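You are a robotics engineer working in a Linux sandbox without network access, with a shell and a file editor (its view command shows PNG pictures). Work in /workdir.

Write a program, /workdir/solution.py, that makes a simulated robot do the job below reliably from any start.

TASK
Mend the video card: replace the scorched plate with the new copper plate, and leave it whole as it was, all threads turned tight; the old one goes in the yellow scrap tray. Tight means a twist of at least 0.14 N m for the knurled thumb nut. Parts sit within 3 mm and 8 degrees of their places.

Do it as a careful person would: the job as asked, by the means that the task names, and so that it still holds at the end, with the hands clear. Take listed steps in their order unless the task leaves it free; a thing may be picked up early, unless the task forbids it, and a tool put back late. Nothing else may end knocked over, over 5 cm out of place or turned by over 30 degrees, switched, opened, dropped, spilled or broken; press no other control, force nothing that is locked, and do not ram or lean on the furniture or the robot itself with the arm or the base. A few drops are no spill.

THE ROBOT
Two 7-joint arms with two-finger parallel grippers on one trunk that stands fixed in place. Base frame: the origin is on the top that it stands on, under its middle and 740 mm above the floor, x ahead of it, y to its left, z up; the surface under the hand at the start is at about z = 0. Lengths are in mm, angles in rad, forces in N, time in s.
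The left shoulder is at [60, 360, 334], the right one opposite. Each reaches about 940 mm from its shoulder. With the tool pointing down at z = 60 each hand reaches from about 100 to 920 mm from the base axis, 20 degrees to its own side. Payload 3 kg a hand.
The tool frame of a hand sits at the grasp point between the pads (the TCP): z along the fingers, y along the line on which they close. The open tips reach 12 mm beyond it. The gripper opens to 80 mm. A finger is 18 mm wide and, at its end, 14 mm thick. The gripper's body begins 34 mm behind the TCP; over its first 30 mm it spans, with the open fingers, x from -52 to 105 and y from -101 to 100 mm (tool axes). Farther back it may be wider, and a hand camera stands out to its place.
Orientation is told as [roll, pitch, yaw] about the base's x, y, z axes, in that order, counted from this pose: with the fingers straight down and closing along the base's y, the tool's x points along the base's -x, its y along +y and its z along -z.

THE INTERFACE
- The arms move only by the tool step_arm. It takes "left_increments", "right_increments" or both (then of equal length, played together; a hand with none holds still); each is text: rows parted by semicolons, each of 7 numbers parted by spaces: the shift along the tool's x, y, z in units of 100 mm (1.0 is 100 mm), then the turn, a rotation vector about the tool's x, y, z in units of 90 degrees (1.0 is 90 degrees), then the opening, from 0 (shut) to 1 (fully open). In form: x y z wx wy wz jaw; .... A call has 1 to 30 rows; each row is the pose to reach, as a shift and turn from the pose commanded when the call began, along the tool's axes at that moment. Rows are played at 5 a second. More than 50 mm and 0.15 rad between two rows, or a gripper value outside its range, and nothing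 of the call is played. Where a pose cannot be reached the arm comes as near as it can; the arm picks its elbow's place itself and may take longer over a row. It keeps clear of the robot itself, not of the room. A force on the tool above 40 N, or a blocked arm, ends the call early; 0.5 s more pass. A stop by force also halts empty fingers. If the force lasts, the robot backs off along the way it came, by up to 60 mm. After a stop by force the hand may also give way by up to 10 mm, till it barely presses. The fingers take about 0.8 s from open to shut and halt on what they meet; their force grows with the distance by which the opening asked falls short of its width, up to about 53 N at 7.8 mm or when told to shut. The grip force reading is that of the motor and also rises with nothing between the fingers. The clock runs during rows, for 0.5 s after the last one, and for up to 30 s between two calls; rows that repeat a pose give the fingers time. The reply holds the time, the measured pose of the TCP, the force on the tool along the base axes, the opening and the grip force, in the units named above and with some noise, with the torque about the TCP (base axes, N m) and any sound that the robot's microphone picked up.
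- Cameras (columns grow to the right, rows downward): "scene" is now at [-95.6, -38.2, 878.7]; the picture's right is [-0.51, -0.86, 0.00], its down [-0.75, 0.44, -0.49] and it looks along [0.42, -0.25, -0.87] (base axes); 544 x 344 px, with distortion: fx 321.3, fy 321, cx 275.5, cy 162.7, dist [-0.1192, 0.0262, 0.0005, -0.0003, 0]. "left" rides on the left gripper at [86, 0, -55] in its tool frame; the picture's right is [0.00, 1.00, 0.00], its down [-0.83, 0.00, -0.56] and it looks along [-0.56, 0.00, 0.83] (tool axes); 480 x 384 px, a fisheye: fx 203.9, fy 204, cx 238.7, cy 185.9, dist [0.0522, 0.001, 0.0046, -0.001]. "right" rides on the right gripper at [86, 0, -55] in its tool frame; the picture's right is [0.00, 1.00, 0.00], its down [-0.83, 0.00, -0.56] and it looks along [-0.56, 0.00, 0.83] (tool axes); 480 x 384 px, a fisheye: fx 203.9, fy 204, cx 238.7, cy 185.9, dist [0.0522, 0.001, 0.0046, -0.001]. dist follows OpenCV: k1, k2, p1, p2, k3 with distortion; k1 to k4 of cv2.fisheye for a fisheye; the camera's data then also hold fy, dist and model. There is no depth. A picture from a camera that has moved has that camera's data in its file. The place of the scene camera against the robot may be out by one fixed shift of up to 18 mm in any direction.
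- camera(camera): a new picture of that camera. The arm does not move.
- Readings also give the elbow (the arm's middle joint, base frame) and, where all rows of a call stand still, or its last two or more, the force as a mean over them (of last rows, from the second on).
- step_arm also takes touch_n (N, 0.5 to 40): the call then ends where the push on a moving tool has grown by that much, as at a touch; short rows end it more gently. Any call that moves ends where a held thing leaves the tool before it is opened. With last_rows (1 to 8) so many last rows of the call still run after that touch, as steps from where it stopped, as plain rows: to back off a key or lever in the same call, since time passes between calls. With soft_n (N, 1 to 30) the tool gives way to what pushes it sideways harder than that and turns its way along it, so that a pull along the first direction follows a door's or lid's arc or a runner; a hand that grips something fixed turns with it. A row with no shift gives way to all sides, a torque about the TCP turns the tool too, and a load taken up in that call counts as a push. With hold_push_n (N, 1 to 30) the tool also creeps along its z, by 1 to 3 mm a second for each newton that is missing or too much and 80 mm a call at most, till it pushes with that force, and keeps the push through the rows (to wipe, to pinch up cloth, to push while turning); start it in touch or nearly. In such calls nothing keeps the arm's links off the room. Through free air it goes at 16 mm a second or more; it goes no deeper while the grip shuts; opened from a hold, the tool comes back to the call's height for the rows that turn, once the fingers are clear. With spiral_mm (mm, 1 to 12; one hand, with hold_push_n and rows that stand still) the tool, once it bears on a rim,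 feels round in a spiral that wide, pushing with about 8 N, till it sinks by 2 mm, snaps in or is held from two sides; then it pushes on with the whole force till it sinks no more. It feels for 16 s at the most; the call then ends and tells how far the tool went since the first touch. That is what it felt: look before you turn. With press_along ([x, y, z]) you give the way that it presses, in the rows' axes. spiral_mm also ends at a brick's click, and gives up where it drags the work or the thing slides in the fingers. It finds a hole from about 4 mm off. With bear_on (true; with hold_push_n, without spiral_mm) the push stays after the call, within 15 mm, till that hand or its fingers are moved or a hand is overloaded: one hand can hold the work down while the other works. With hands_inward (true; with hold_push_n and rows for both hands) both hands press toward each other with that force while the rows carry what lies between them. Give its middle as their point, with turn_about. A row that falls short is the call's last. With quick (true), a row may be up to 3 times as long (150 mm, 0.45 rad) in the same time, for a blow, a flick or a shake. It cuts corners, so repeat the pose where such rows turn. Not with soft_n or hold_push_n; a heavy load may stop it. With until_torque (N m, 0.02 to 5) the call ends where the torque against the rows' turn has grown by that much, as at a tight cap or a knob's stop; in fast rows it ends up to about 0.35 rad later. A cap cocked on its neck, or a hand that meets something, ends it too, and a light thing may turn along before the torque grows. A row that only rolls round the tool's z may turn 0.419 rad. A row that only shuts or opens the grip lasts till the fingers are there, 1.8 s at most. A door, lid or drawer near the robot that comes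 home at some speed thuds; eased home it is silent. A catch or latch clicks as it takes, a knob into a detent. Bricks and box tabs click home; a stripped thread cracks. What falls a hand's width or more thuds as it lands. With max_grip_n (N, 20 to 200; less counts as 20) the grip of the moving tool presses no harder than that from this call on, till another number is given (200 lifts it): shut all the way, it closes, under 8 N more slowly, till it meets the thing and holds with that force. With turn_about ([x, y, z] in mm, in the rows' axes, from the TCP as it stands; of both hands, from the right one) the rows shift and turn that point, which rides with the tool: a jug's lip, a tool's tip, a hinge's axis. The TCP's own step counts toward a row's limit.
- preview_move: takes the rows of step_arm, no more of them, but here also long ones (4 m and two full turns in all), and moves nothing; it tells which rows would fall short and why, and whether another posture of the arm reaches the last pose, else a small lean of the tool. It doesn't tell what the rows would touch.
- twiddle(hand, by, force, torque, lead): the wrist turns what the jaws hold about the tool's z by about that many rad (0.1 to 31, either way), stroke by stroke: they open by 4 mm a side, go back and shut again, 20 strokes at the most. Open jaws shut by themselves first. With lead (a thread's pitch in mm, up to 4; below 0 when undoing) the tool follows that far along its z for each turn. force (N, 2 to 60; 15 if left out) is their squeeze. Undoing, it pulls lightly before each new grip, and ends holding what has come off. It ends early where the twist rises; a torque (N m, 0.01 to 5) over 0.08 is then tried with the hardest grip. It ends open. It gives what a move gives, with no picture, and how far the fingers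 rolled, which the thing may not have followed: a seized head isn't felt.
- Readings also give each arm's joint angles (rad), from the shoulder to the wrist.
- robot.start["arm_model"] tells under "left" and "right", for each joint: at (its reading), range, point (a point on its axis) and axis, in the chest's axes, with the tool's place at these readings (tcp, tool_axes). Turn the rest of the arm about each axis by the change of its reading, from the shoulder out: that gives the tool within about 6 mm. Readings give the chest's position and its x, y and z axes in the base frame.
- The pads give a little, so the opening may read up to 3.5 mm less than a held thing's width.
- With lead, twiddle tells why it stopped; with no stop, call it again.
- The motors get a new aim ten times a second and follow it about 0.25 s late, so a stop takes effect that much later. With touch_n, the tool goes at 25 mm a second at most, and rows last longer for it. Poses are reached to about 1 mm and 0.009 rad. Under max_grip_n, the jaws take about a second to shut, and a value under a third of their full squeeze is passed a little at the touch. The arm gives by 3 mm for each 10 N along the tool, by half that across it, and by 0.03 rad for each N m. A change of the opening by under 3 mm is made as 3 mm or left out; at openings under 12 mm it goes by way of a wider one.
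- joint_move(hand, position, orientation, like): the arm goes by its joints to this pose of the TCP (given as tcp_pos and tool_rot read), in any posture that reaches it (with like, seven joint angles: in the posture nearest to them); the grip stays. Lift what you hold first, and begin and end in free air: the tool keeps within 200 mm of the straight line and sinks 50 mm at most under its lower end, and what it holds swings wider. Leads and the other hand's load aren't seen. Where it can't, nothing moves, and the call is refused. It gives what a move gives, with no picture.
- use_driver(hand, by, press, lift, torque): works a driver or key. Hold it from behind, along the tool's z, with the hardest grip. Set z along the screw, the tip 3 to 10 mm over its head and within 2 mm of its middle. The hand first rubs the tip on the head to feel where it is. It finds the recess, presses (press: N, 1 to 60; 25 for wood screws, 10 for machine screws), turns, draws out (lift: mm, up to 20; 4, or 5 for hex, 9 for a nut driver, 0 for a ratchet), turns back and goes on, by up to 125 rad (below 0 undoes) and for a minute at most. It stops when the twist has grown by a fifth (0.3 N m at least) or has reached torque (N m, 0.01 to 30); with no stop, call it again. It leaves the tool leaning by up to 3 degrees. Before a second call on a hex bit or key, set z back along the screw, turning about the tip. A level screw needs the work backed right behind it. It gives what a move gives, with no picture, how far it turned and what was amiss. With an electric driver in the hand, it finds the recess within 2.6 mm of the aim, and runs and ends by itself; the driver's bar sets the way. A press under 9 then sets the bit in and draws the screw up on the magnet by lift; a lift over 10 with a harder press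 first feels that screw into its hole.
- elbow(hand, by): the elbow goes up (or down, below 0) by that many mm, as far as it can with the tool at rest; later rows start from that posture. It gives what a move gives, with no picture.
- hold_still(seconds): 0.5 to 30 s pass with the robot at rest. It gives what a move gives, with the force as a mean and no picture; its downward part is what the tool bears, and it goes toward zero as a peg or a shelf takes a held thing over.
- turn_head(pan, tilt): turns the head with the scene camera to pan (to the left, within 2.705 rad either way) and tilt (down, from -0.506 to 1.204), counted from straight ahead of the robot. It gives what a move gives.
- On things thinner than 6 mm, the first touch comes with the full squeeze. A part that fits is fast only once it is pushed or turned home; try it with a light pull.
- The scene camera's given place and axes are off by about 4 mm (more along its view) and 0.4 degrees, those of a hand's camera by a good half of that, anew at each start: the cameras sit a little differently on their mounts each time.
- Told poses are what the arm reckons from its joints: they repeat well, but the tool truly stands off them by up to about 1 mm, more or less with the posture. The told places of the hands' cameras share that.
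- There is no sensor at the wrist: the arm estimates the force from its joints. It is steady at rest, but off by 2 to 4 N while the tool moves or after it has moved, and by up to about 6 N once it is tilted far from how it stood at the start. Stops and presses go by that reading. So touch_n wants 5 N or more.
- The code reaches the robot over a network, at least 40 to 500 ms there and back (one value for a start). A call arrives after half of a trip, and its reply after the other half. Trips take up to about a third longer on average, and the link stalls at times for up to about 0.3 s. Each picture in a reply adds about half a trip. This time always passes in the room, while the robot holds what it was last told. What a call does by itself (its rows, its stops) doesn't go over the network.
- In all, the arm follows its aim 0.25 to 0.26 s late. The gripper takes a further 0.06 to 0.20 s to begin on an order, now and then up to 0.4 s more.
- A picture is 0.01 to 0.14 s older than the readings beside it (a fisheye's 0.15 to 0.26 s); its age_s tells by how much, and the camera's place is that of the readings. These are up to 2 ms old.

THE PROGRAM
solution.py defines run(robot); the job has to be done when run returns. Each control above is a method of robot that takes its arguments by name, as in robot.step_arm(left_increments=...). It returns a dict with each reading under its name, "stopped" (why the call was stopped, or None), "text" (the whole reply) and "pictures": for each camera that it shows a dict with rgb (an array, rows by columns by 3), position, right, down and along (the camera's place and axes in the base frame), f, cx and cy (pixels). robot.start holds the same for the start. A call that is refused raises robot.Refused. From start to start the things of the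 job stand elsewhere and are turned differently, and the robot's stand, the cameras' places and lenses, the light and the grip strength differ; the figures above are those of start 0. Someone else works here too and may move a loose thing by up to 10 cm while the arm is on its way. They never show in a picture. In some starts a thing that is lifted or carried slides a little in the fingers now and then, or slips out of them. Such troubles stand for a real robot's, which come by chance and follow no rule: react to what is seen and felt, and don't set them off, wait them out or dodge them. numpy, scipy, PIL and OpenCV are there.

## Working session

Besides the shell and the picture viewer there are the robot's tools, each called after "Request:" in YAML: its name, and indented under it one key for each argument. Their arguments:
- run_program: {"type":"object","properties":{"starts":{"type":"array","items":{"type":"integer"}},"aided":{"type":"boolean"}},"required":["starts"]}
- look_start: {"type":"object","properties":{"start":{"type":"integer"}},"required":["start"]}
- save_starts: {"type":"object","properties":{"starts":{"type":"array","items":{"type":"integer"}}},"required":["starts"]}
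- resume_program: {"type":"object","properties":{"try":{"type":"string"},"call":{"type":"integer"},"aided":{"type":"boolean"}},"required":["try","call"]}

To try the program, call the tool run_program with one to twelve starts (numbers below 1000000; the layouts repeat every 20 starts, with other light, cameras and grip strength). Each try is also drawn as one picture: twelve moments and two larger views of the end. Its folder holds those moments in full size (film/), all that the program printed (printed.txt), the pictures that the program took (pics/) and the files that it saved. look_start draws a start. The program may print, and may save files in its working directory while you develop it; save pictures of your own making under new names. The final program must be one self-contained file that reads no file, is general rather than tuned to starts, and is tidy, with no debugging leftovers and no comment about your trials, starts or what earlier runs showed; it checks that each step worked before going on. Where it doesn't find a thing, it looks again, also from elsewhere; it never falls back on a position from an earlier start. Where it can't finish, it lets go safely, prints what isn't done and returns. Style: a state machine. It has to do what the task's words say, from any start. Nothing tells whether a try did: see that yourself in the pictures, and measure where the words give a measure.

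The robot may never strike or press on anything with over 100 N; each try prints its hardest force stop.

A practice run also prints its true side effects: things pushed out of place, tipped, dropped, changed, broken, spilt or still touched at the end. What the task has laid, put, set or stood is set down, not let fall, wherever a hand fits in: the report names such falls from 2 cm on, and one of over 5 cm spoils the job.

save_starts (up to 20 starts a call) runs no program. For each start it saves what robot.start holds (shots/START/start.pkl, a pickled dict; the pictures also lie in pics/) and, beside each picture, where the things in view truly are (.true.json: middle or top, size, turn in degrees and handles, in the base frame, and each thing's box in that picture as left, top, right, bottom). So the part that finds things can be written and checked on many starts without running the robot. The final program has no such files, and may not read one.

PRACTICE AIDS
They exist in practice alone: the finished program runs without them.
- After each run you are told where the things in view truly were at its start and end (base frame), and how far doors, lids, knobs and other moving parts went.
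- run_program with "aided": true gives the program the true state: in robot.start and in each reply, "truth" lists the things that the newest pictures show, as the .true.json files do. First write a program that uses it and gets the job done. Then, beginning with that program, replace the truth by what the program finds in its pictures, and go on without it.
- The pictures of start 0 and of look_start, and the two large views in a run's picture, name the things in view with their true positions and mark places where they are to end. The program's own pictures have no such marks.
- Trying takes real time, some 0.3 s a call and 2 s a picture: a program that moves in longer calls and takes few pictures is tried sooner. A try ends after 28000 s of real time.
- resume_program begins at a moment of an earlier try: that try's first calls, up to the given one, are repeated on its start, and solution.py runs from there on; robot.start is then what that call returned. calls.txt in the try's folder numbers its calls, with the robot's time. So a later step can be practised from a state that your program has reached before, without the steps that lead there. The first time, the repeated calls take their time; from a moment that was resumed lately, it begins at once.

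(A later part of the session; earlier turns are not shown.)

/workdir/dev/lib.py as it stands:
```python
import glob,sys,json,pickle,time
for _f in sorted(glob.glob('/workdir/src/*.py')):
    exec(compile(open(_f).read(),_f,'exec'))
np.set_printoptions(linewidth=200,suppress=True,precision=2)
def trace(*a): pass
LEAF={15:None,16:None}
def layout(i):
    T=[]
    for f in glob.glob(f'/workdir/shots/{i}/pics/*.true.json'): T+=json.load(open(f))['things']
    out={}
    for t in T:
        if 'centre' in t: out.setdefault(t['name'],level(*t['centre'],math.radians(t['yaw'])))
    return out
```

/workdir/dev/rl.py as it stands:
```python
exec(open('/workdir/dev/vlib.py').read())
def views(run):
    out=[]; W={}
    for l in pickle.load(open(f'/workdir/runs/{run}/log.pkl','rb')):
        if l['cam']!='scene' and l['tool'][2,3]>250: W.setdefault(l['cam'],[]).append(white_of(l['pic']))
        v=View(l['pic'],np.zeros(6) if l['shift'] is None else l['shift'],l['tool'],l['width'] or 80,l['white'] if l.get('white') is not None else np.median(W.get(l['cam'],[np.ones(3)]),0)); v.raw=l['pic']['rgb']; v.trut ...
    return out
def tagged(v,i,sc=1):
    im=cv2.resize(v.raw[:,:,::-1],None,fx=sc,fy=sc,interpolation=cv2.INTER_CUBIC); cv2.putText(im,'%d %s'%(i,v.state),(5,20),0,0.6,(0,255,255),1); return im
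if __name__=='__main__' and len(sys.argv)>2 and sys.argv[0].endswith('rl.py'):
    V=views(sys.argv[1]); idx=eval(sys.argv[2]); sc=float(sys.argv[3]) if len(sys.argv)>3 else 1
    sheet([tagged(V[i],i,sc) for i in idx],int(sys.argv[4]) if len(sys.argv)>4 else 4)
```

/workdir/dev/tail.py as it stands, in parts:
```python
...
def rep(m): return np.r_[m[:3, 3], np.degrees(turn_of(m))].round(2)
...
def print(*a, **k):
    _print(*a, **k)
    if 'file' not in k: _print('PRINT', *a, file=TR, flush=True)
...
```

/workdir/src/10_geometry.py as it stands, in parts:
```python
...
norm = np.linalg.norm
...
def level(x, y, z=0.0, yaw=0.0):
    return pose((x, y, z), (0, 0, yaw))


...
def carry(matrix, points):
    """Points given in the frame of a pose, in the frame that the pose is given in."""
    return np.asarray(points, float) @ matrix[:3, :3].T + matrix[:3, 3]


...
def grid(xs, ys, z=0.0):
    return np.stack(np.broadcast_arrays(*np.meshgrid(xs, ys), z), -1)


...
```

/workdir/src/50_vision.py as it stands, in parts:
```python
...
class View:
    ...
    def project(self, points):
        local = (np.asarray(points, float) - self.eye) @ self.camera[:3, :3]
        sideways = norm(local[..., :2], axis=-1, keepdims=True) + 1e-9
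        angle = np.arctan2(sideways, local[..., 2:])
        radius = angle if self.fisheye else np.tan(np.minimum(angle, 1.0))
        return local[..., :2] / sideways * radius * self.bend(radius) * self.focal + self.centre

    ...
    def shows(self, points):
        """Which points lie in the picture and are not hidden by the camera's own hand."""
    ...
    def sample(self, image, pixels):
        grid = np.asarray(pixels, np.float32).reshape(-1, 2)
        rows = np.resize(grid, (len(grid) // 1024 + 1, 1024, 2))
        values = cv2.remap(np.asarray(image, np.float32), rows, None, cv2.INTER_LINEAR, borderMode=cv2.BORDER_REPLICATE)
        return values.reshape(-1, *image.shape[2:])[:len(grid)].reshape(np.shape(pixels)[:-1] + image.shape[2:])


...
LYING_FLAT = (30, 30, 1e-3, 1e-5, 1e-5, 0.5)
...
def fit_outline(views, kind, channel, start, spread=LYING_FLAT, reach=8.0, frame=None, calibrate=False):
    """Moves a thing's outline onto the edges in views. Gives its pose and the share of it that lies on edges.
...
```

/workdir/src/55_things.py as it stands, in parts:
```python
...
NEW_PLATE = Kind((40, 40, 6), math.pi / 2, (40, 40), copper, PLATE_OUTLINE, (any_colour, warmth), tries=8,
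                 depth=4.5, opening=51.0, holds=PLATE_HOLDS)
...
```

View /workdir/tmp/m.png

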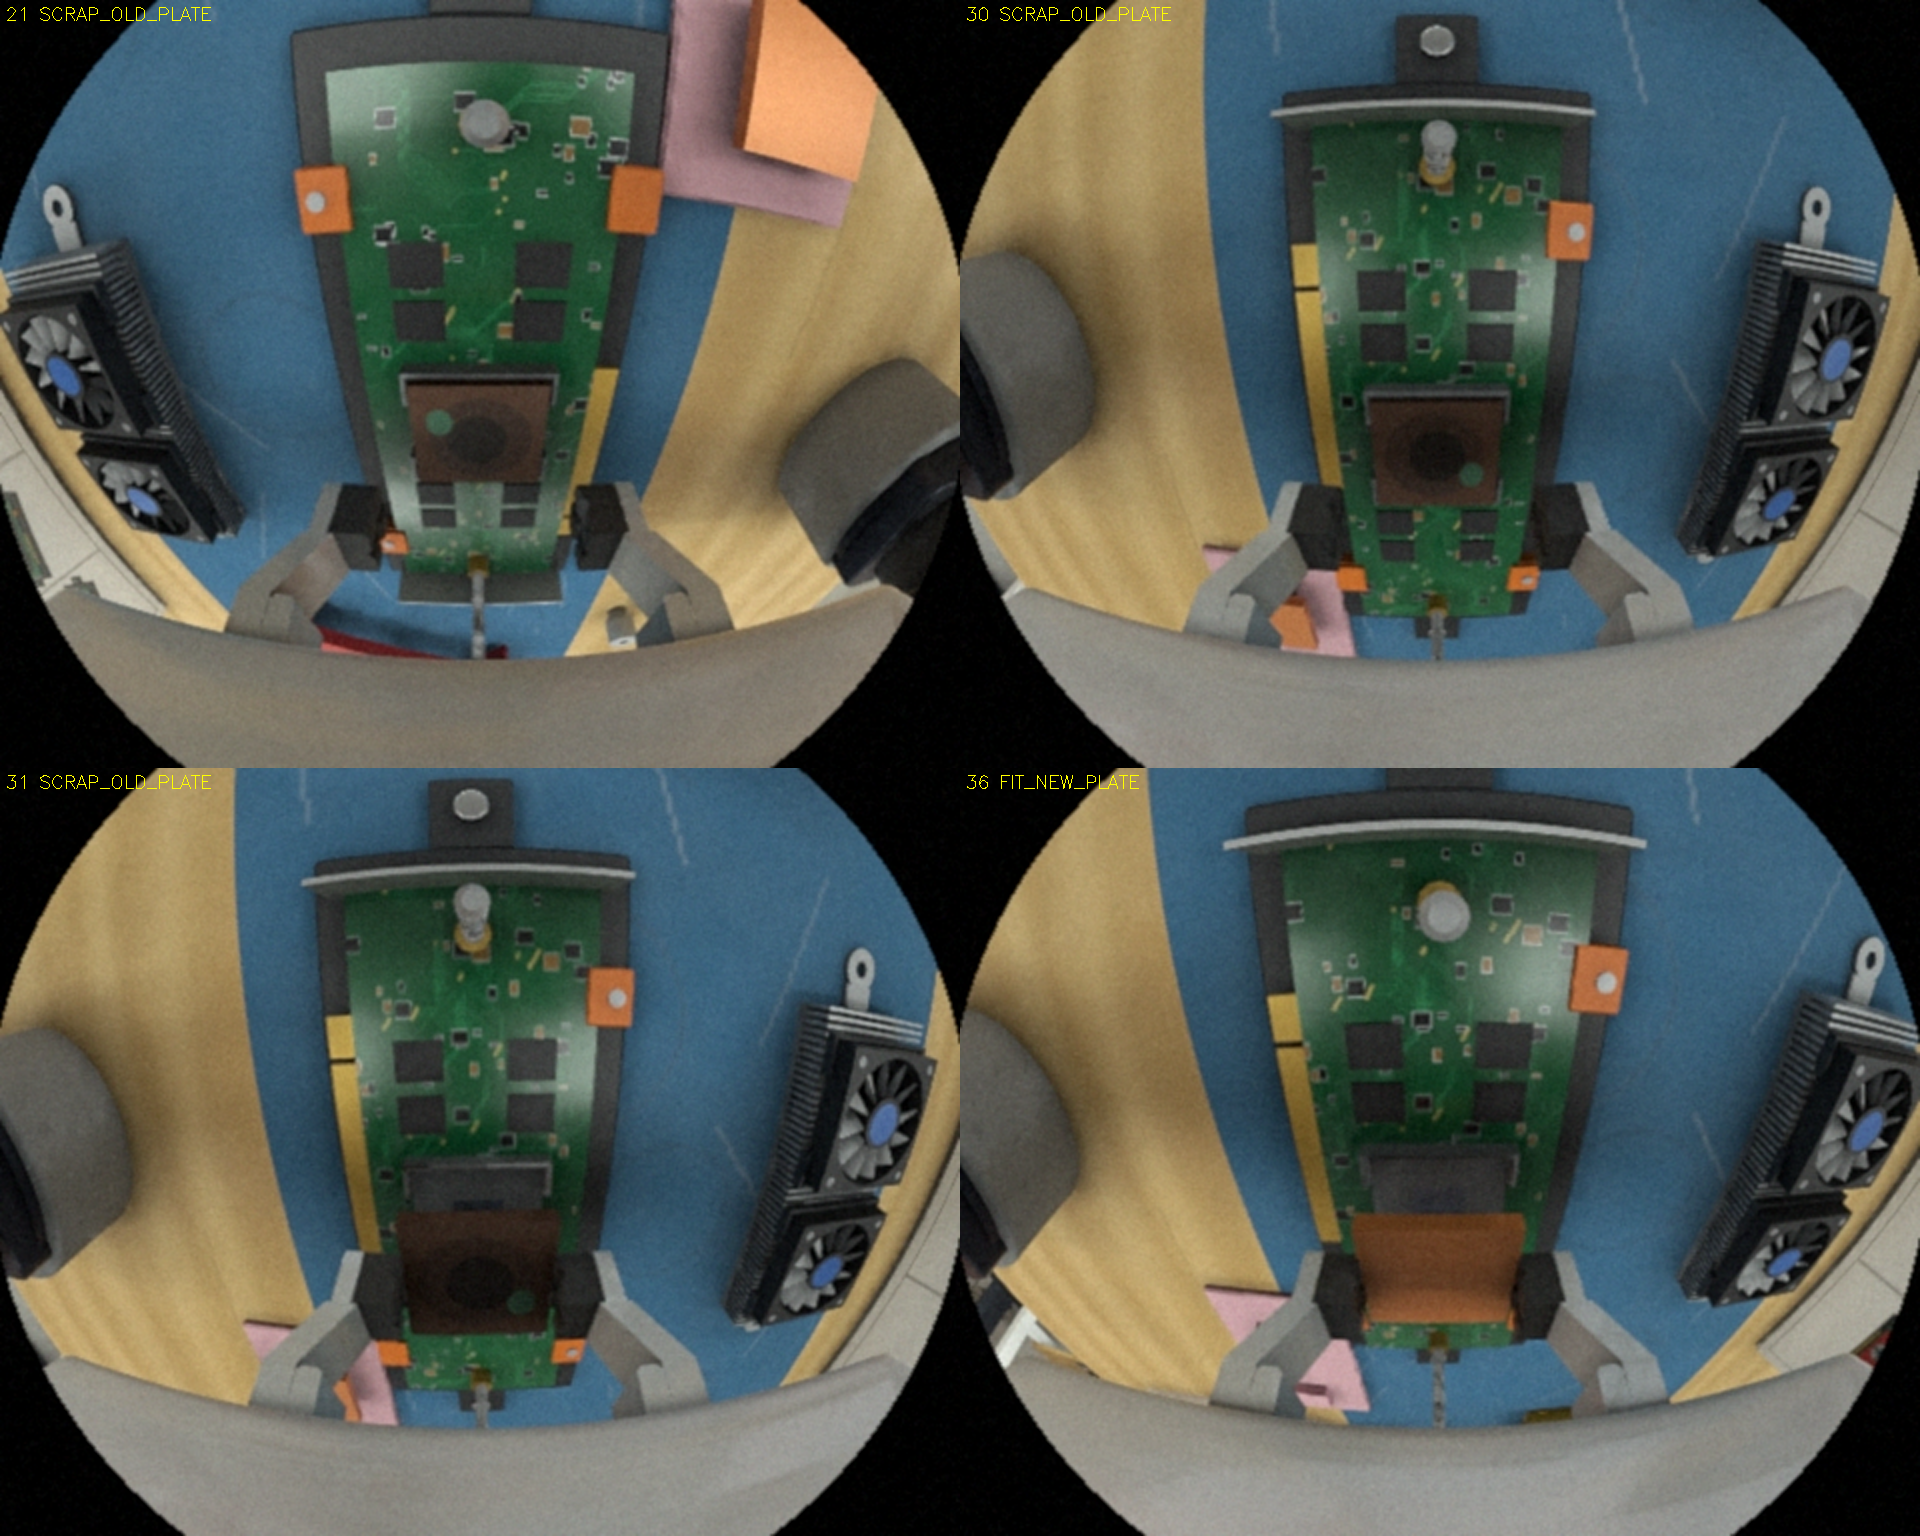

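```bash
cd /workdir; grep -n "^==\|PRINT\|picture\|fit NEW\|slide\|plans\|preview" runs/025_start6/trace.txt | sed -n '/FIT_NEW/,$p' | cut -c1-220 | head -80; python3 dev/rl.py 025_start6 "[25,26,27,28]" 1.5 2
```

```text
224:== FIT_NEW_PLATE copper plate left t360
225:  plans 12 1.3s [ 0.99 -0.21  0.24  2.98  0.46  1.    0.19] slack 3.0
229:   #189 picture 25 copper [77.0, 213.0, 16.0] y-127.0 t0
230:  fit NEW_PLATE 1 [ 77.9 212.9  19.    0.    0.   53.4] q0.00 moved [ 0. -0.  0. -0. -0. -0.]
231:PRINT Trouble at "fit the copper plate": the copper plate is not where it was.
232:== RECOVER copper plate left t367
235:  plans 1 0.2s [ 0.74 -0.86  1.15  2.95  1.02  0.95 -0.69] slack 1.9
249:   #206 picture 26 copper [77.0, 213.0, 16.0] y-127.0 t0
259:   #216 picture 27 copper [77.0, 213.0, 16.0] y-127.0 t0
260:  fit NEW_PLATE 2 [ 77.1  213.23  16.78   6.06  -2.08  53.34] q0.86 moved [-0.23  0.83 -2.22  4.36 -4.37  1.25]
261:  fit NEW_PLATE 2 [185.59 162.78  -2.35  18.08  13.66 -37.21] q0.09 moved [ 14.36  -0.13 -21.35  18.08  13.66 -37.21]
262:  fit NEW_PLATE 2 [ 77.09 213.23  16.76   5.92  -1.98  53.36] q0.85 moved [-3.45 -5.88 10.76  4.28 -4.23  1.27]
263:  fit NEW_PLATE 2 [193.1  173.18 -15.15 -11.19  17.08 -33.96] q0.10 moved [ 15.2   10.28 -21.15 -11.19  17.08 -33.96]
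264:  fit NEW_PLATE 2 [214.35 182.03  -5.33  22.99  -8.55 -11.83] q0.07 moved [ 16.45  -0.88 -11.33  22.99  -8.55 -11.83]
265:  fit NEW_PLATE 2 [ 53.79 236.81   2.58   5.06 -14.68  53.55] q0.25 moved [  2.02  -1.67  -3.42  -1.83 -14.85   1.72]
266:== FIT_NEW_PLATE copper plate left t401
267:  plans 15 1.5s [ 0.26 -0.48  1.16  2.95  0.77  1.15  0.03] slack 3.0
276:   #225 preview left hand would fall short: row 2, 3, 4 (row 2: the arm would meet the robot's body; short by 3.0 mm and 0.0 rad; another posture of the arm reaches the last pose)
278:   #227 preview left hand would fall short: row 2, 3, 4 (row 2: the arm would meet the robot's body; short by 3.0 mm and 0.0 rad; another posture of the arm reaches the last pose)
280:   #229 preview left hand would fall short: row 2, 3, 4 (row 2: the arm would meet the robot's body; short by 3.0 mm and 0.0 rad; another posture of the arm reaches the last pose)
282:   #231 preview left hand would fall short: row 2, 3, 4 (row 2: the arm would meet the robot's body; short by 3.0 mm and 0.0 rad; another posture of the arm reaches the last pose)
284:   #233 preview left hand would fall short: row 2, 3 (row 2: the arm would meet the robot's body; short by 3.0 mm and 0.0 rad; another posture of the arm reaches the last pose)
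285:  plans 3 0.2s [ 0.11 -1.13  1.48  2.98  1.15  1.67 -0.29] slack 3.0
288:   #236 preview left hand would fall short: row 2, 3, 4 (row 2: the arm would meet the robot's body; short by 4.0 mm and 0.0 rad; another posture of the arm reaches the last pose)
291:   #239 preview left hand would fall short: row 2, 3, 4 (row 2: the arm would meet the robot's body; short by 4.0 mm and 0.0 rad; another posture of the arm reaches the last pose)
293:   #241 preview left hand would fall short: row 2, 3, 4 (row 2: the arm would meet the robot's body; short by 4.0 mm and 0.0 rad; another posture of the arm reaches the last pose)
294:PRINT Trouble at "fit the copper plate": the arm found no way.
295:== RECOVER copper plate left t426
301:  plans 1 0.1s [ 1.07  0.87  0.4   0.82 -0.3   1.5  -3.57] slack 0.3
309:   #255 picture 28 copper [77.0, 213.0, 16.0] y-127.0 t0
313:   #259 picture 29 copper [77.0, 213.0, 16.0] y-127.0 t0
316:   #262 picture 30 copper [77.0, 213.0, 16.0] y-127.0 t0
320:   #266 picture 31 copper [77.0, 213.0, 16.0] y-127.0 t0
321:  plans 1 0.2s [ 0.69  1.42  1.26  0.9  -1.25  1.43 -0.33] slack 6.4
326:   #272 picture 32 copper [77.0, 213.0, 16.0] y-127.0 t0
330:   #276 picture 33 copper [77.0, 213.0, 16.0] y-127.0 t0
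336:   #282 picture 34 copper [77.0, 213.0, 16.0] y-127.0 t0
340:   #286 picture 35 copper [77.0, 213.0, 16.0] y-127.0 t0
342:== FIT_NEW_PLATE copper plate right t485
343:  plans 15 1.2s [ 0.28  1.08  1.31  2.26 -1.87  1.02 -1.37] slack 6.9
350:   #293 preview right hand would fall short: row 2, 3, 4, 6, 7, 8, 9, 10, 11, 12, 13, 14, 15, 16, 17 (row 2: the arm would meet the robot's body; short by 8.0 mm and 0.0 rad; another posture of the arm reaches the la
364:   #307 preview right hand would fall short: row 7, 8, 9, 10, 11, 12, 13, 14, 15, 16, 17 (row 7: the arm would meet the robot's body; short by 14.0 mm and 0.017 rad; another posture of the arm reaches the last pose)
379:   #322 preview right hand would fall short: row 2, 3, 4, 5, 6, 7, 8, 9, 10, 11, 12, 13, 14, 15, 16, 17, 18, 19 (row 2: the arm would meet the robot's body; short by 48.0 mm and 0.0 rad; another posture of the arm re
380:  plans 7 0.5s [ 0.24  0.98  1.13  2.23 -1.16  0.43 -3.53] slack 11.4
388:   #330 preview right hand would fall short: row 3, 4 (row 3: the arm would meet the robot's body; short by 11.0 mm and 0.0 rad; no clear posture reaches the last pose from here; it does with the tool turned by [0.14
402:   #344 preview right hand would fall short: row 2, 3, 4 (row 2: the arm would meet the robot's body; short by 30.0 mm and 0.0 rad; no clear posture reaches the last pose from here; it does with the tool turned by [0
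408:   #351 picture 36 copper [77.0, 213.0, 16.0] y-127.0 t0
409:  fit NEW_PLATE 1 [ 75.54 212.98  16.78   6.06  -2.07  53.09] q0.49 moved [-1.12  1.1  -0.   -0.   -0.   -0.26]
415:   #357 picture 37 copper [77.0, 213.0, 46.0] y-127.0 t0
416:  fit NEW_PLATE 1 [ 76.35 213.58  50.02   6.13  -2.03  52.63] q0.66 moved [ 1.32  0.68  3.21 -0.06 -0.02 -0.34]
417:  slide 3.47 [  -2.36    0.      7.12 -174.36    0.    -44.7 ]
418:PRINT Trouble at "fit the copper plate": the copper plate slid in the fingers.
419:== RECOVER copper plate right t584
420:  plans 3 0.4s [ 0.42  1.03  1.11  2.23 -2.08  0.95 -1.14] slack 6.5
421:   #358 preview right hand would fall short: row 5, 6, 7, 8, 9, 10, 11 (row 5: the arm would meet the robot's body; short by 7.0 mm and 0.035 rad; no clear posture reaches the last pose from here; it does with the to
423:PRINT Trouble at "put things right after a trouble": the copper plate slipped out of the fingers.
426:PRINT Not done: fit the copper plate; put the heat sink and the shroud back; put the thumb nuts back; turn the thumb nuts tight; check the card.
```

View /workdir/tmp/m.png

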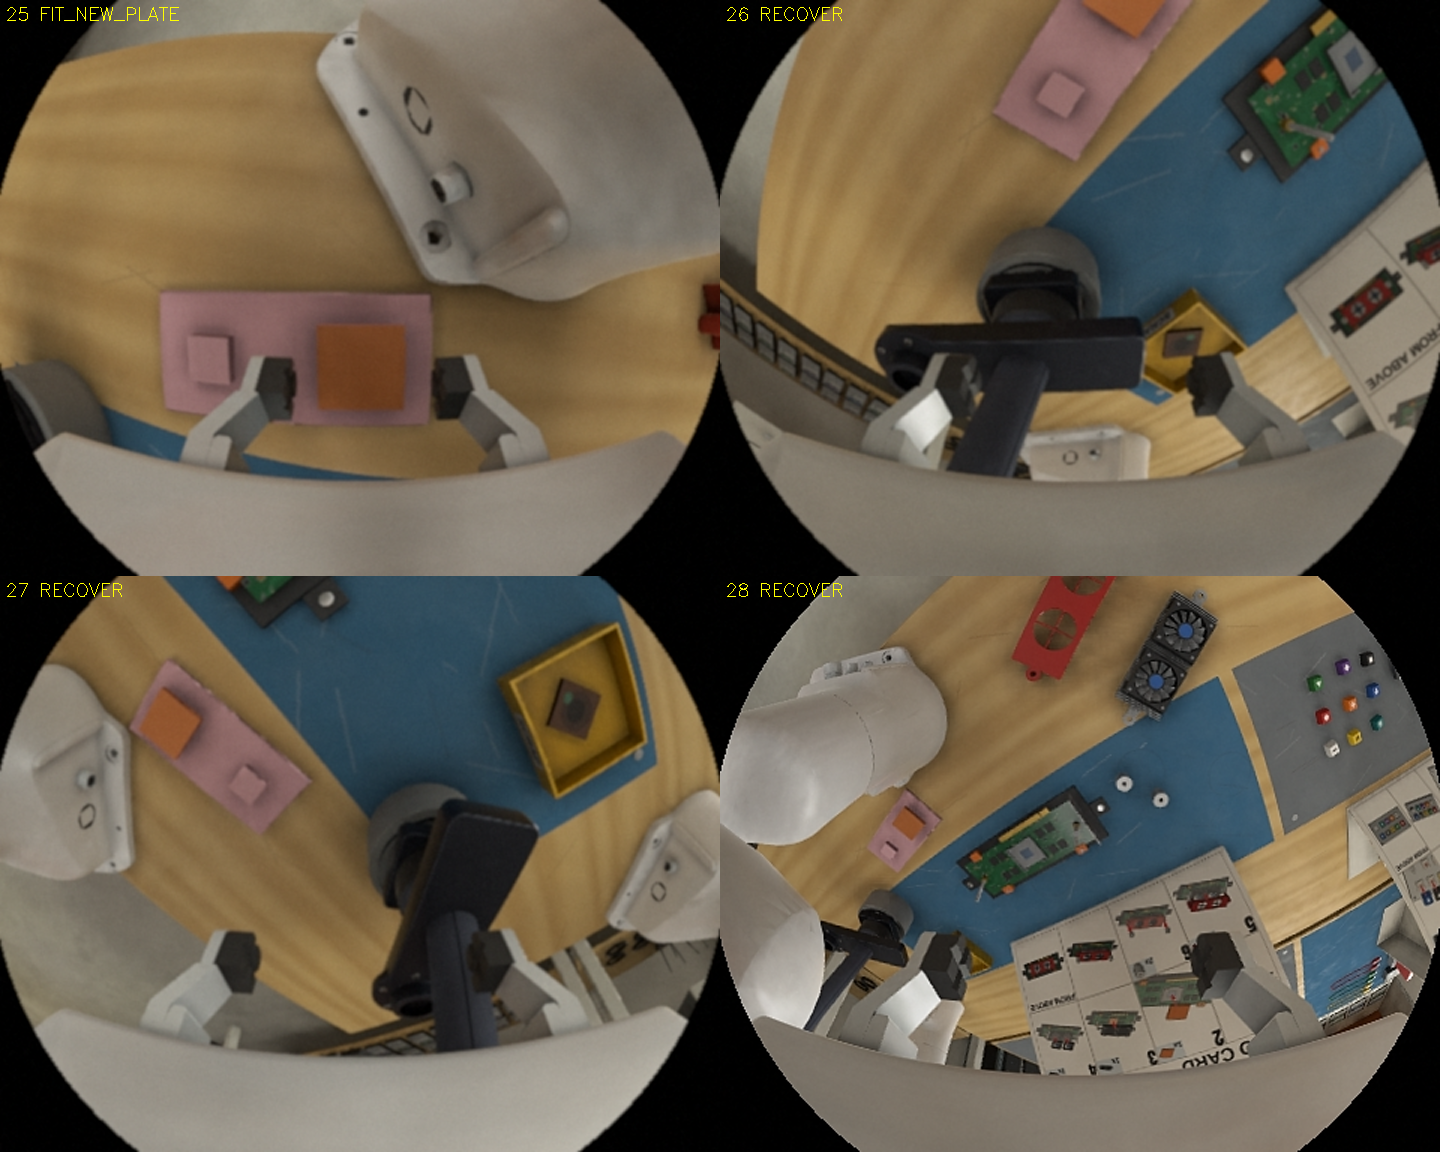

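```bash
cd /workdir; cat dev/vlib.py; cat > dev/t30.py <<'E'
exec(open('/workdir/dev/rl.py').read().split("if __name__")[0])
import glob,os
S={'copper':[], 'scorched':[]}
for f in sorted(glob.glob('/workdir/runs/02[0-5]*/log.pkl')):
    run=f.split('/')[-2]
    try: V=views(run)
    except Exception as e: print(run,e); continue
    for i,v in enumerate(V):
        if v.tool is None: continue
        for t in v.truth:
            for k in S:
                if k in t['name'] and 'plate' in t['name']:
                    if k=='scorched' and v.state not in('SCRAP_OLD_PLATE','FIT_NEW_PLATE'): continue
                    if k=='copper' and v.state not in('SURVEY','FIT_NEW_PLATE','RECOVER'): continue
                    P=carry(level(*(np.array(t['centre'])+(0,0,3)),math.radians(t['yaw'])),grid(*[np.linspace(-15,15,7)]*2)).reshape(-1,3)
                    if v.shows(P).mean()<0.9 or norm(v.eye-P[24])>420: continue
                    px=v.project(P)
                    S[k].append((run,i,norm(v.eye-P[24]),*[np.median(v.sample(im,px)) for im in (v.hue,v.saturation,v.value)]))
for k in S:
    a=np.array([s[2:] for s in S[k]]); print(k,len(a))
    for n,c in zip(('range','hue','sat','val'),a.T): print('  ',n,np.percentile(c,[0,2,10,50,90,98,100]).round(2))
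    for s in sorted(S[k],key=lambda s:s[5] if k=='copper' else -s[4])[:10]: print('     ',s[0],s[1],np.round(s[2:],2))
E
python3 dev/t30.py
```

```text
exec(open('/workdir/dev/lib.py').read())
def mount():
    s=pickle.load(open('/workdir/shots/0/start.pkl','rb'))
    t=pose(s['right_tcp_pos'],Rotation.from_euler('xyz',s['right_tool_rot']).as_rotvec())@FINGERS_DOWN
    return inv(t)@View(s['pictures']['right']).told
MOUNT=mount()
def load(run,width=80):
    out=[]
    for l in pickle.load(open(f'/workdir/runs/{run}/log.pkl','rb')):
        p=l[2]['pictures'][l[1]]; v=View(p,width=width)
        if l[1]!='scene': v.tool=v.told@inv(MOUNT)
        v.tag=l[0]; v.raw=p['rgb']; tr=l[2].get('truth'); v.truth=tr if tr is None or isinstance(tr,list) else tr['things']
        out.append(v)
    return out
def draw(v,kind,place,sc=2,col=(0,255,0),im=None):
    if im is None: im=cv2.resize(v.raw[:,:,::-1],None,fx=sc,fy=sc,interpolation=cv2.INTER_CUBIC)
    pts,_=outline_seen(kind,place,v)
    for p in v.project(carry(place,pts)): cv2.circle(im,tuple(np.round(((p+0.5)*sc-0.5)*8).astype(int)),8,col,-1,cv2.LINE_AA,3)
    return im
def sheet(ims,cols,path='/workdir/tmp/m.png'):
    h=max(a.shape[0] for a in ims); w=max(a.shape[1] for a in ims)
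    ims=[cv2.copyMakeBorder(a,0,h-a.shape[0],0,w-a.shape[1],0) for a in ims]
    while len(ims)%cols: ims.append(ims[0]*0)
    cv2.imwrite(path,np.vstack([np.hstack(ims[i:i+cols]) for i in range(0,len(ims),cols)]))
def rep(m): return np.r_[m[:3,3],np.degrees(turn_of(m))].round(2)
copper 113
   range [102.68 105.15 120.7  249.69 400.59 409.26 413.04]
   hue [  1.09   1.29   2.03  23.42  24.69 232.74 259.25]
   sat [0.37 0.43 0.52 0.62 0.66 0.69 0.7 ]
   val [0.47 0.54 0.77 1.18 1.43 1.58 1.81]
      025_start19 51 [269.8  242.36   0.42   0.47]
      025_start19 57 [270.99 259.25   0.39   0.53]
      025_start5 48 [242.28  78.05   0.52   0.54]
      025_start5 53 [240.22   5.29   0.49   0.57]
      025_start19 62 [268.62 255.41   0.37   0.57]
      025_start19 61 [260.4   49.42   0.6    0.59]
      022_start0 37 [108.18  22.97   0.62   0.75]
      025_start19 35 [110.63  22.54   0.58   0.75]
      022_start0 34 [108.39  22.86   0.63   0.76]
      025_start19 56 [253.45   2.43   0.64   0.76]
scorched 22
   range [103.96 104.05 110.13 124.65 193.51 208.61 217.57]
   hue [19.11 19.22 19.5  21.28 23.11 23.99 24.44]
   sat [0.25 0.26 0.27 0.32 0.35 0.37 0.38]
   val [0.2  0.21 0.23 0.32 0.4  0.52 0.56]
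      025_start19 31 [112.49  21.24   0.38   0.23]
      025_start19 32 [112.43  20.77   0.37   0.2 ]
      025_start19 30 [133.45  21.39   0.35   0.33]
      022_start0 23 [131.41  22.08   0.35   0.34]
      022_start0 24 [110.66  21.64   0.34   0.26]
      023_start0 24 [131.27  23.36   0.34   0.27]
      022_start0 26 [130.7   23.18   0.34   0.27]
      023_start0 21 [131.65  21.92   0.33   0.35]
      023_start0 22 [110.35  21.3    0.33   0.26]
      022_start0 25 [110.1   22.49   0.33   0.22]
```

```bash
cd /workdir; cat > dev/t31.py <<'E'
exec(open('/workdir/dev/rl.py').read().split("if __name__")[0])
v=views('025_start6')[25]
g=level(77.9,212.9,19,math.radians(53.4))
P=carry(g,grid(*[np.linspace(-15,15,7)]*2)).reshape(-1,3); px=v.project(P)
print(v.shows(P).mean(),[np.median(v.sample(im,px)) for im in (v.hue,v.saturation,v.value)])
print(fit_outline([v],NEW_PLATE,any_colour,g,LYING_FLAT,7.0)[:2], rep(v.tool))
E
python3 dev/t31.py; sed -n 224,231p runs/025_start6/trace.txt | cut -c1-250
```

```text
1.0 [np.float32(24.087002), np.float32(0.6541666), np.float32(0.8101308)]
(array([[  0.6 ,  -0.8 ,  -0.  ,  77.61],
       [  0.8 ,   0.6 ,  -0.  , 212.64],
       [  0.  ,  -0.  ,   1.  ,  19.  ],
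       [  0.  ,   0.  ,   0.  ,   1.  ]]), 0.9846153846153847) [  77.7   213.3    55.7   -45.25 -136.7   -15.08]
== FIT_NEW_PLATE copper plate left t360
  plans 12 1.3s [ 0.99 -0.21  0.24  2.98  0.46  1.    0.19] slack 3.0
   #185 t363 l joint_move  [145.4, 50.5, 108.6] [-0.145, 0.29, -1.903] F [2.2, -2.7, -0.5] Mz 0.0 w 51.1 ([1.11, -0.028, 0.206, 2.758, -0.045, 0.731, -0.527], 'dev 0.02') 
   #186 t365 l joint_move  [83.9, 163.1, 115.2] [0.0, 0.648, -0.635] F [0.6, -2.8, -3.1] Mz -0.21 w 51.1 ([1.038, -0.215, 0.182, 2.981, 0.447, 0.991, 0.204], 'dev 0.06') 
   #188 t367 l rows7  [77.7, 213.3, 55.7] [-0.002, 0.648, -0.64] F [-1.1, -2.3, -0.4] Mz -0.19 w 51.1  
   #189 picture 25 copper [77.0, 213.0, 16.0] y-127.0 t0
  fit NEW_PLATE 1 [ 77.9 212.9  19.    0.    0.   53.4] q0.00 moved [ 0. -0.  0. -0. -0. -0.]
PRINT Trouble at "fit the copper plate": the copper plate is not where it was.
```

```bash
cd /workdir; python3 dev/t28.py | cut -c1-330; grep -n "^==\|PRINT\|preview\|blocked\|plans" runs/025_start13/trace.txt | cut -c1-260 | head -60
```

```text
[-2.25 -0.28  1.52  2.79 -2.46 -0.45  1.13] col L7[  0  72 -82] z197 36 | col L7[  0  72 -65] z180 36 | col L7[  0  36 -82] z197 68 | own L1[ 0  0 80]-L5[ 88 -10   0] 32 | own L1[ 0  0 80]-L5[88 35  0] 32 | own L1[ 0  0 80]-L4[  0  90 -55] 44
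[-2.39 -0.24  1.64  2.83 -2.43 -0.38  1.07] col L7[  0  72 -82] z180 25 | col L7[  0  72 -65] z163 25 | col L7[  0  36 -82] z180 56 | own L1[ 0  0 80]-L5[88 35  0] 23 | own L1[ 0  0 80]-L4[  0  90 -55] 25 | own L1[ 0  0 80]-L4[  0  85 -95] 27
[-2.73 -0.24  1.95  2.86 -2.27 -0.29  0.87] col L7[  0  72 -65] z140 25 | col L7[  0  72 -82] z157 25 | col L7[  0  36 -82] z157 56 | own L1[ 0  0 80]-L4[  0  90 -55] 2 | own L1[ 0  0 80]-L4[  0  85 -95] 5 | own L1[ 0  0 80]-L4[ 0 80  0] 18
[-2.83 -0.24  2.03  2.87 -2.21 -0.27  0.79] col L7[  0  72 -65] z133 25 | col L7[  0  72 -82] z150 25 | col L7[  0  36 -82] z150 56 | own L1[ 0  0 80]-L4[  0  90 -55] -5 | own L1[ 0  0 80]-L4[  0  85 -95] -1 | own L1[ 0  0 80]-L4[ 0 80  0] 14

1.05 [-2.4  -0.23  1.66  2.83 -2.46 -0.37  0.71] col L7[  0  72 -65] z163 17 | col L7[  0  72 -82] z180 17 | col L7[  0  36 -65] z163 53 | own L1[ 0  0 80]-L5[88 35  0] 23 | own L1[ 0  0 80]-L5[ 88 -10   0] 28 | own L1[ 0  0 80]-L4[  0  90 -55] 29
1.05 [-2.84 -0.24  2.05  2.87 -2.24 -0.27  0.42] col L7[  0  72 -65] z133 16 | col L7[  0  72 -82] z150 16 | col L7[  0  36 -65] z133 52 | own L1[ 0  0 80]-L4[  0  90 -55] -1 | own L1[ 0  0 80]-L4[  0  85 -95] 2 | own L1[ 0  0 80]-L4[ 0 80  0] 17
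1.44 [-2.86 -0.23  2.07  2.86 -2.26 -0.26  0.06] col L7[  0  72 -82] z150 24 | col L7[  0  72 -65] z133 24 | col L7[  0  36 -82] z150 56 | own L1[ 0  0 80]-L4[  0  90 -55] 3 | own L1[ 0  0 80]-L4[  0  85 -95] 6 | own L1[ 0  0 80]-L4[ 0 80  0] 20
1.84 [-2.86 -0.23  2.07  2.86 -2.26 -0.26 -0.34] col L7[  0  72 -82] z150 45 | col L7[  0  72 -65] z133 45 | col L7[  0  36 -82] z150 65 | own L1[ 0  0 80]-L4[  0  90 -55] 3 | own L1[ 0  0 80]-L4[  0  85 -95] 6 | own L1[ 0  0 80]-L4[ 0 80  0] 20
2.23 [-2.86 -0.23  2.07  2.86 -2.26 -0.26 -0.73] col L4[ 0 80  0] z275 68 | col L5[ 88 -10   0] z265 71 | col L7[  0  72 -82] z150 72 | own L1[ 0  0 80]-L4[  0  90 -55] 3 | own L1[ 0  0 80]-L4[  0  85 -95] 6 | own L1[ 0  0 80]-L4[ 0 80  0] 20
2.62 [-2.86 -0.23  2.07  2.86 -2.26 -0.26 -1.12] col L4[ 0 80  0] z275 68 | col L5[ 88 -10   0] z265 71 | col L5[88 35  0] z310 72 | own L1[ 0  0 80]-L4[  0  90 -55] 3 | own L1[ 0  0 80]-L4[  0  85 -95] 6 | own L1[ 0  0 80]-L4[ 0 80  0] 20
3.01 [-2.86 -0.23  2.07  2.86 -2.26 -0.26 -1.52] col L4[ 0 80  0] z275 68 | col L5[ 88 -10   0] z265 71 | col L5[88 35  0] z310 72 | own L1[ 0  0 80]-L4[  0  90 -55] 3 | own L1[ 0  0 80]-L4[  0  85 -95] 6 | own L1[ 0  0 80]-L4[ 0 80  0] 20
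-2.88 [-2.86 -0.23  2.07  2.86 -2.26 -0.26 -1.91] col L7[  0 -72 -65] z133 45 | col L7[  0 -72 -82] z150 45 | col L7[  0 -36 -65] z133 65 | own L1[ 0  0 80]-L4[  0  90 -55] 3 | own L1[ 0  0 80]-L4[  0  85 -95] 6 | own L1[ 0  0 80]-L4[ 0 80  0] 20
-2.48 [-2.86 -0.23  2.07  2.86 -2.26 -0.26 -2.3 ] col L7[  0 -72 -65] z133 24 | col L7[  0 -72 -82] z150 24 | col L7[  0 -36 -82] z150 56 | own L1[ 0  0 80]-L4[  0  90 -55] 3 | own L1[ 0  0 80]-L4[  0  85 -95] 6 | own L1[ 0  0 80]-L4[ 0 80  0] 20
-2.09 [-2.86 -0.23  2.07  2.86 -2.26 -0.26 -2.69] col L7[  0 -72 -82] z150 16 | col L7[  0 -72 -65] z133 16 | col L7[  0 -36 -82] z150 52 | own L1[ 0  0 80]-L4[  0  90 -55] 3 | own L1[ 0  0 80]-L4[  0  85 -95] 6 | own L1[ 0  0 80]-L4[ 0 80  0] 20
-1.70 [-2.86 -0.23  2.07  2.86 -2.26 -0.26 -3.09] col L7[  0 -72 -82] z150 24 | col L7[  0 -72 -65] z133 24 | col L7[  0 -36 -82] z150 56 | own L1[ 0  0 80]-L4[  0  90 -55] 3 | own L1[ 0  0 80]-L4[  0  85 -95] 6 | own L1[ 0  0 80]-L4[ 0 80  0] 20
-1.30 [-2.86 -0.23  2.07  2.86 -2.26 -0.26 -3.48] col L7[  0 -72 -82] z150 45 | col L7[  0 -72 -65] z133 45 | col L7[ 87   0 -63] z131 48 | own L1[ 0  0 80]-L4[  0  90 -55] 3 | own L1[ 0  0 80]-L4[  0  85 -95] 6 | own L1[ 0  0 80]-L4[ 0 80  0] 20
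-1.30 [-2.86 -0.23  2.07  2.86 -2.26 -0.26 -3.48] col L7[  0 -72 -65] z133 45 | col L7[  0 -72 -82] z150 45 | col L7[ 87   0 -63] z131 48 | own L1[ 0  0 80]-L4[  0  90 -55] 3 | own L1[ 0  0 80]-L4[  0  85 -95] 6 | own L1[ 0  0 80]-L4[ 0 80  0] 20
-1.70 [-2.77 -0.25  1.96  2.89 -2.15 -0.28 -3.22] col L7[  0 -72 -82] z150 24 | col L7[  0 -72 -65] z133 24 | col L4[ 0 80  0] z275 53 | own L1[ 0  0 80]-L4[  0  90 -55] -15 | own L1[ 0  0 80]-L4[  0  85 -95] -11 | own L1[ 0  0 80]-L4[ 0 80  0] 4
-2.09 [-2.69 -0.29  1.86  2.92 -2.03 -0.31 -2.96] col L7[  0 -72 -65] z133 16 | col L7[  0 -72 -82] z150 16 | col L4[ 0 80  0] z275 38 | own L1[ 0  0 80]-L4[  0  90 -55] -32 | own L1[ 0  0 80]-L4[  0  85 -95] -26 | own L1[ 0  0 80]-L4[ 0 80  0] -10
-2.48 [-2.61 -0.35  1.78  2.94 -1.91 -0.36 -2.69] col L7[  0 -72 -65] z133 24 | col L7[  0 -72 -82] z150 24 | col L4[ 0 80  0] z275 35 | own L1[ 0  0 80]-L4[  0  90 -55] -47 | own L1[ 0  0 80]-L4[  0  85 -95] -40 | own L1[ 0  0 80]-L4[ 0 80  0] -22
-2.88 [-2.55 -0.42  1.73  2.97 -1.8  -0.43 -2.38] col L4[ 0 55  0] z275 35 | col L4[ 0 80  0] z275 35 | col L7[  0 -72 -65] z133 45 | own L1[ 0  0 80]-L4[  0  90 -55] -58 | own L1[ 0  0 80]-L4[  0  85 -95] -49 | own L1[ 0  0 80]-L4[ 0 80  0] -30
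3.01 [-2.51 -0.5   1.71  2.98 -1.73 -0.5  -2.04] col L4[ 0 55  0] z275 35 | col L4[ 0 80  0] z275 35 | col L5[  0   0 -15] z275 68 | own L1[ 0  0 80]-L4[  0  90 -55] -63 | own L1[ 0  0 80]-L4[  0  85 -95] -54 | own L1[ 0  0 80]-L4[ 0 80  0] -34
2.62 [-2.49 -0.56  1.71  2.98 -1.69 -0.56 -1.67] col L4[ 0 55  0] z275 35 | col L4[ 0 80  0] z275 35 | col L5[  0   0 -15] z275 66 | own L1[ 0  0 80]-L4[  0  90 -55] -66 | own L1[ 0  0 80]-L4[  0  85 -95] -56 | own L1[ 0  0 80]-L4[ 0 80  0] -35
2.23 [-2.48 -0.58  1.71  2.98 -1.68 -0.58 -1.28] col L4[ 0 55  0] z275 35 | col L4[ 0 80  0] z275 35 | col L5[  0   0 -15] z275 66 | own L1[ 0  0 80]-L4[  0  90 -55] -66 | own L1[ 0  0 80]-L4[  0  85 -95] -57 | own L1[ 0  0 80]-L4[ 0 80  0] -36
1.84 [-2.48 -0.58  1.71  2.98 -1.68 -0.57 -0.89] col L4[ 0 55  0] z275 35 | col L4[ 0 80  0] z275 35 | col L7[  0  72 -65] z133 45 | own L1[ 0  0 80]-L4[  0  90 -55] -66 | own L1[ 0  0 80]-L4[  0  85 -95] -56 | own L1[ 0  0 80]-L4[ 0 80  0] -36
1.44 [-2.48 -0.58  1.71  2.98 -1.68 -0.57 -0.5 ] col L7[  0  72 -65] z133 24 | col L7[  0  72 -82] z150 24 | col L4[ 0 55  0] z275 35 | own L1[ 0  0 80]-L4[  0  90 -55] -66 | own L1[ 0  0 80]-L4[  0  85 -95] -56 | own L1[ 0  0 80]-L4[ 0 80  0] -36
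1.05 [-2.48 -0.58  1.71  2.98 -1.68 -0.57 -0.1 ] col L7[  0  72 -65] z133 16 | col L7[  0  72 -82] z150 16 | col L4[ 0 55  0] z275 35 | own L1[ 0  0 80]-L4[  0  90 -55] -66 | own L1[ 0  0 80]-L4[  0  85 -95] -56 | own L1[ 0  0 80]-L4[ 0 80  0] -36

[-0.91  0.12  1.4   2.84  2.73 -0.31  2.07] col L7[  0  72 -65] z161 0 | col L7[  0  72 -82] z178 0 | col L7[  0  36 -65] z161 36 | own L1[ 0  0 80]-L5[88 35  0] 7 | own L1[ 0  0 80]-L5[ 88 -10   0] 13 | own L0[   0    0 -170]-L7[  0  72 -65] 17
[-0.38  0.13  0.87  2.83  2.73 -0.25  2.08] col L7[  0  72 -65] z145 0 | col L7[  0  72 -82] z162 0 | col L7[  0  36 -65] z145 36 | own L0[   0    0 -170]-L7[  0  72 -82] 17 | own L0[   0    0 -170]-L7[  0  72 -65] 18 | own L0[   0    0 -120]-L7[  0  72 -82] 27
[-0.06  0.15  0.55  2.82  2.74 -0.2   2.07] col L7[  0  72 -82] z150 0 | col L7[  0  72 -65] z133 0 | col L7[  0  36 -82] z150 36 | own L0[   0    0 -170]-L7[  0  72 -82] 18 | own L0[   0    0 -170]-L7[  0  72 -65] 21 | own L0[   0    0 -120]-L7[  0  72 -82] 32
[-0.92  0.13  1.42  2.84  2.71 -0.31  1.83] col L7[  0  72 -65] z161 5 | col L7[  0  72 -82] z178 5 | col L7[  0  36 -65] z161 38 | own L1[ 0  0 80]-L5[88 35  0] 6 | own L1[ 0  0 80]-L5[ 88 -10   0] 13 | own L0[   0    0 -170]-L7[  0  72 -65] 22
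[-0.61  0.16  1.17  2.86  2.53 -0.26  2.07] col L7[  0  72 -82] z162 5 | col L7[  0  72 -65] z145 5 | col L7[  0  36 -82] z162 38 | own L0[   0    0 -170]-L7[  0  72 -82] 22 | own L1[ 0  0 80]-L5[88 35  0] 23 | own L0[   0    0 -170]-L7[  0  72 -65] 24
[-0.25  0.16  0.82  2.86  2.53 -0.21  2.08] col L7[  0  72 -65] z133 5 | col L7[  0  72 -82] z150 5 | col L7[  0  36 -65] z133 38 | own L0[   0    0 -170]-L7[  0  72 -82] 23 | own L0[   0    0 -170]-L7[  0  72 -65] 26 | own L0[   0    0 -120]-L7[  0  72 -82] 37
1:== SURVEY None right t0
9:  plans 3 0.0s [-0.68 -1.47  0.57  2.94  0.57  1.64  0.43] slack 12.2
33:  plans 4 0.0s [-1.52  0.18  1.58  2.75  2.7  -0.43  1.91] slack 21.3
55:== UNDO_NUT first nut right t62
56:  plans 18 4.6s [-2.27 -0.23  1.57  2.77 -2.58 -0.43  0.87] slack 1.5
75:   #65 t94 r rows12  [245.0, -465.5, 68.1] [0.003, 0.002, 2.063] F [-0.5, -0.9, -0.2] Mz -0.1 w 31.9  stops so far: 1 | stopped in row 11 (right hand): the arm was blocked (arm near the robot's body); the commanded pose is now the measured one
76:PRINT Trouble at "undo the thumb nuts": the hand was held up at the nut.
77:== RECOVER first nut right t94
80:  plans 4 0.1s [-1.49 -1.52  1.39  2.91  1.38  1.56 -3.33] slack 17.3
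111:== UNDO_NUT first nut right t125
112:  plans 20 3.7s [-2.26 -0.24  1.55  2.78 -2.55 -0.43  1.23] slack 3.0
126:   #104 t152 r rows9 {'touch_n': 7} [246.0, -465.5, 74.6] [0.0, -0.002, 0.656] F [-0.2, 0.1, 1.3] Mz -0.09 w 38.0  stops so far: 2 | stopped in row 8 (right hand): the arm was blocked (arm near the robot's body); the commanded pose is now the measured one
127:PRINT Trouble at "undo the thumb nuts": the fingers met something at the first nut.
128:== RECOVER first nut right t152
131:  plans 4 0.1s [-1.78 -1.21  1.32  2.92  1.25  1.28 -2.21] slack 16.3
168:== UNDO_NUT first nut right t192
169:  plans 26 4.4s [-1.84  0.14  1.45  2.75  2.78 -0.4   1.91] slack 2.5
207:== PARK_NUT first nut right t280
208:  plans 2 2.7s [-1.71  0.48  1.3   2.64  2.77 -0.53 -1.65] slack 0.8
209:  plans 0 2.1s
210:  plans 42 0.8s [-1.77  0.33  1.53  2.87  2.22 -0.42 -0.53] slack 9.3
218:== UNDO_NUT second nut right t300
219:  plans 55 4.0s [-1.23  0.14  1.7   2.8   2.78 -0.39  1.99] slack 0.5
223:   #181 preview right hand would fall short: row 2, 3, 4, 5, 6, 7, 8, 9, 10, 11, 12, 13, 14 (row 2: the arm would meet the robot's body; short by 17.0 mm and 0.017 rad; another posture of the arm reaches the last pose)
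225:   #183 preview right hand would fall short: row 2, 3, 4, 10, 11, 12, 13, 14 (row 2: the arm would meet the robot's body; short by 15.0 mm and 0.017 rad; another posture of the arm reaches the last pose)
227:   #185 preview right hand would fall short: row 2, 3, 4 (row 2: the arm would meet the robot's body; short by 15.0 mm and 0.017 rad; another posture of the arm reaches the last pose)
229:   #187 preview right hand would fall short: row 2, 3 (row 2: the arm would meet the robot's body; short by 5.0 mm and 0.0 rad; another posture of the arm reaches the last pose)
231:   #189 preview right hand would fall short: row 9, 10, 11, 12 (row 9: the arm would meet the robot's body; short by 0.0 mm and 0.122 rad; another posture of the arm reaches the last pose)
232:PRINT Trouble at "undo the thumb nuts": the arm found no way.
233:== RECOVER second nut right t312
244:  plans 2 0.1s [ 1.06  0.95  0.54  0.71 -0.43  1.56  1.75] slack 11.0
262:  plans 2 0.1s [ 0.64  0.85  0.73  1.61 -0.66  0.95 -2.09] slack 20.2
280:== UNDO_NUT second nut left t371
281:  plans 0 0.9s
282:PRINT Trouble at "undo the thumb nuts": the arm found no way.
283:== RECOVER second nut left t371
291:== UNDO_NUT second nut right t384
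292:  plans 56 4.0s [-1.24 -0.18  1.42  2.81 -2.68 -0.4   1.71] slack 0.5
308:   #257 preview right hand would fall short: row 4, 5, 6, 7, 8, 9, 10, 11, 12, 13, 14, 15, 16 (row 4: the arm would meet the robot's body; short by 0.0 mm and 0.244 rad; another posture of the arm reaches the last pose)
310:   #259 preview right hand would fall short: row 2, 3, 4, 5, 6, 7, 8, 9, 10, 11, 12, 13, 14 (row 2: the arm would meet the robot's body; short by 8.0 mm and 0.017 rad; another posture of the arm reaches the last pose)
312:   #261 preview right hand would fall short: row 4, 5, 6, 7, 8, 9, 10, 11, 12, 13, 14 (row 4: the arm would meet the robot's body; short by 0.0 mm and 0.105 rad; another posture of the arm reaches the last pose)
313:PRINT Trouble at "undo the thumb nuts": the arm found no way.
314:== RECOVER second nut right t432
316:== UNDO_NUT second nut left t434
317:  plans 0 1.1s
318:PRINT Trouble at "undo the thumb nuts": the arm found no way.
321:PRINT Not done: undo the thumb nuts; take the thumb nuts off; take the shroud and the heat sink off; put the scorched plate in the tray; fit the copper plate; put the heat sink and the shroud back; put the thumb nuts back; turn the thumb nuts tight; check 
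```

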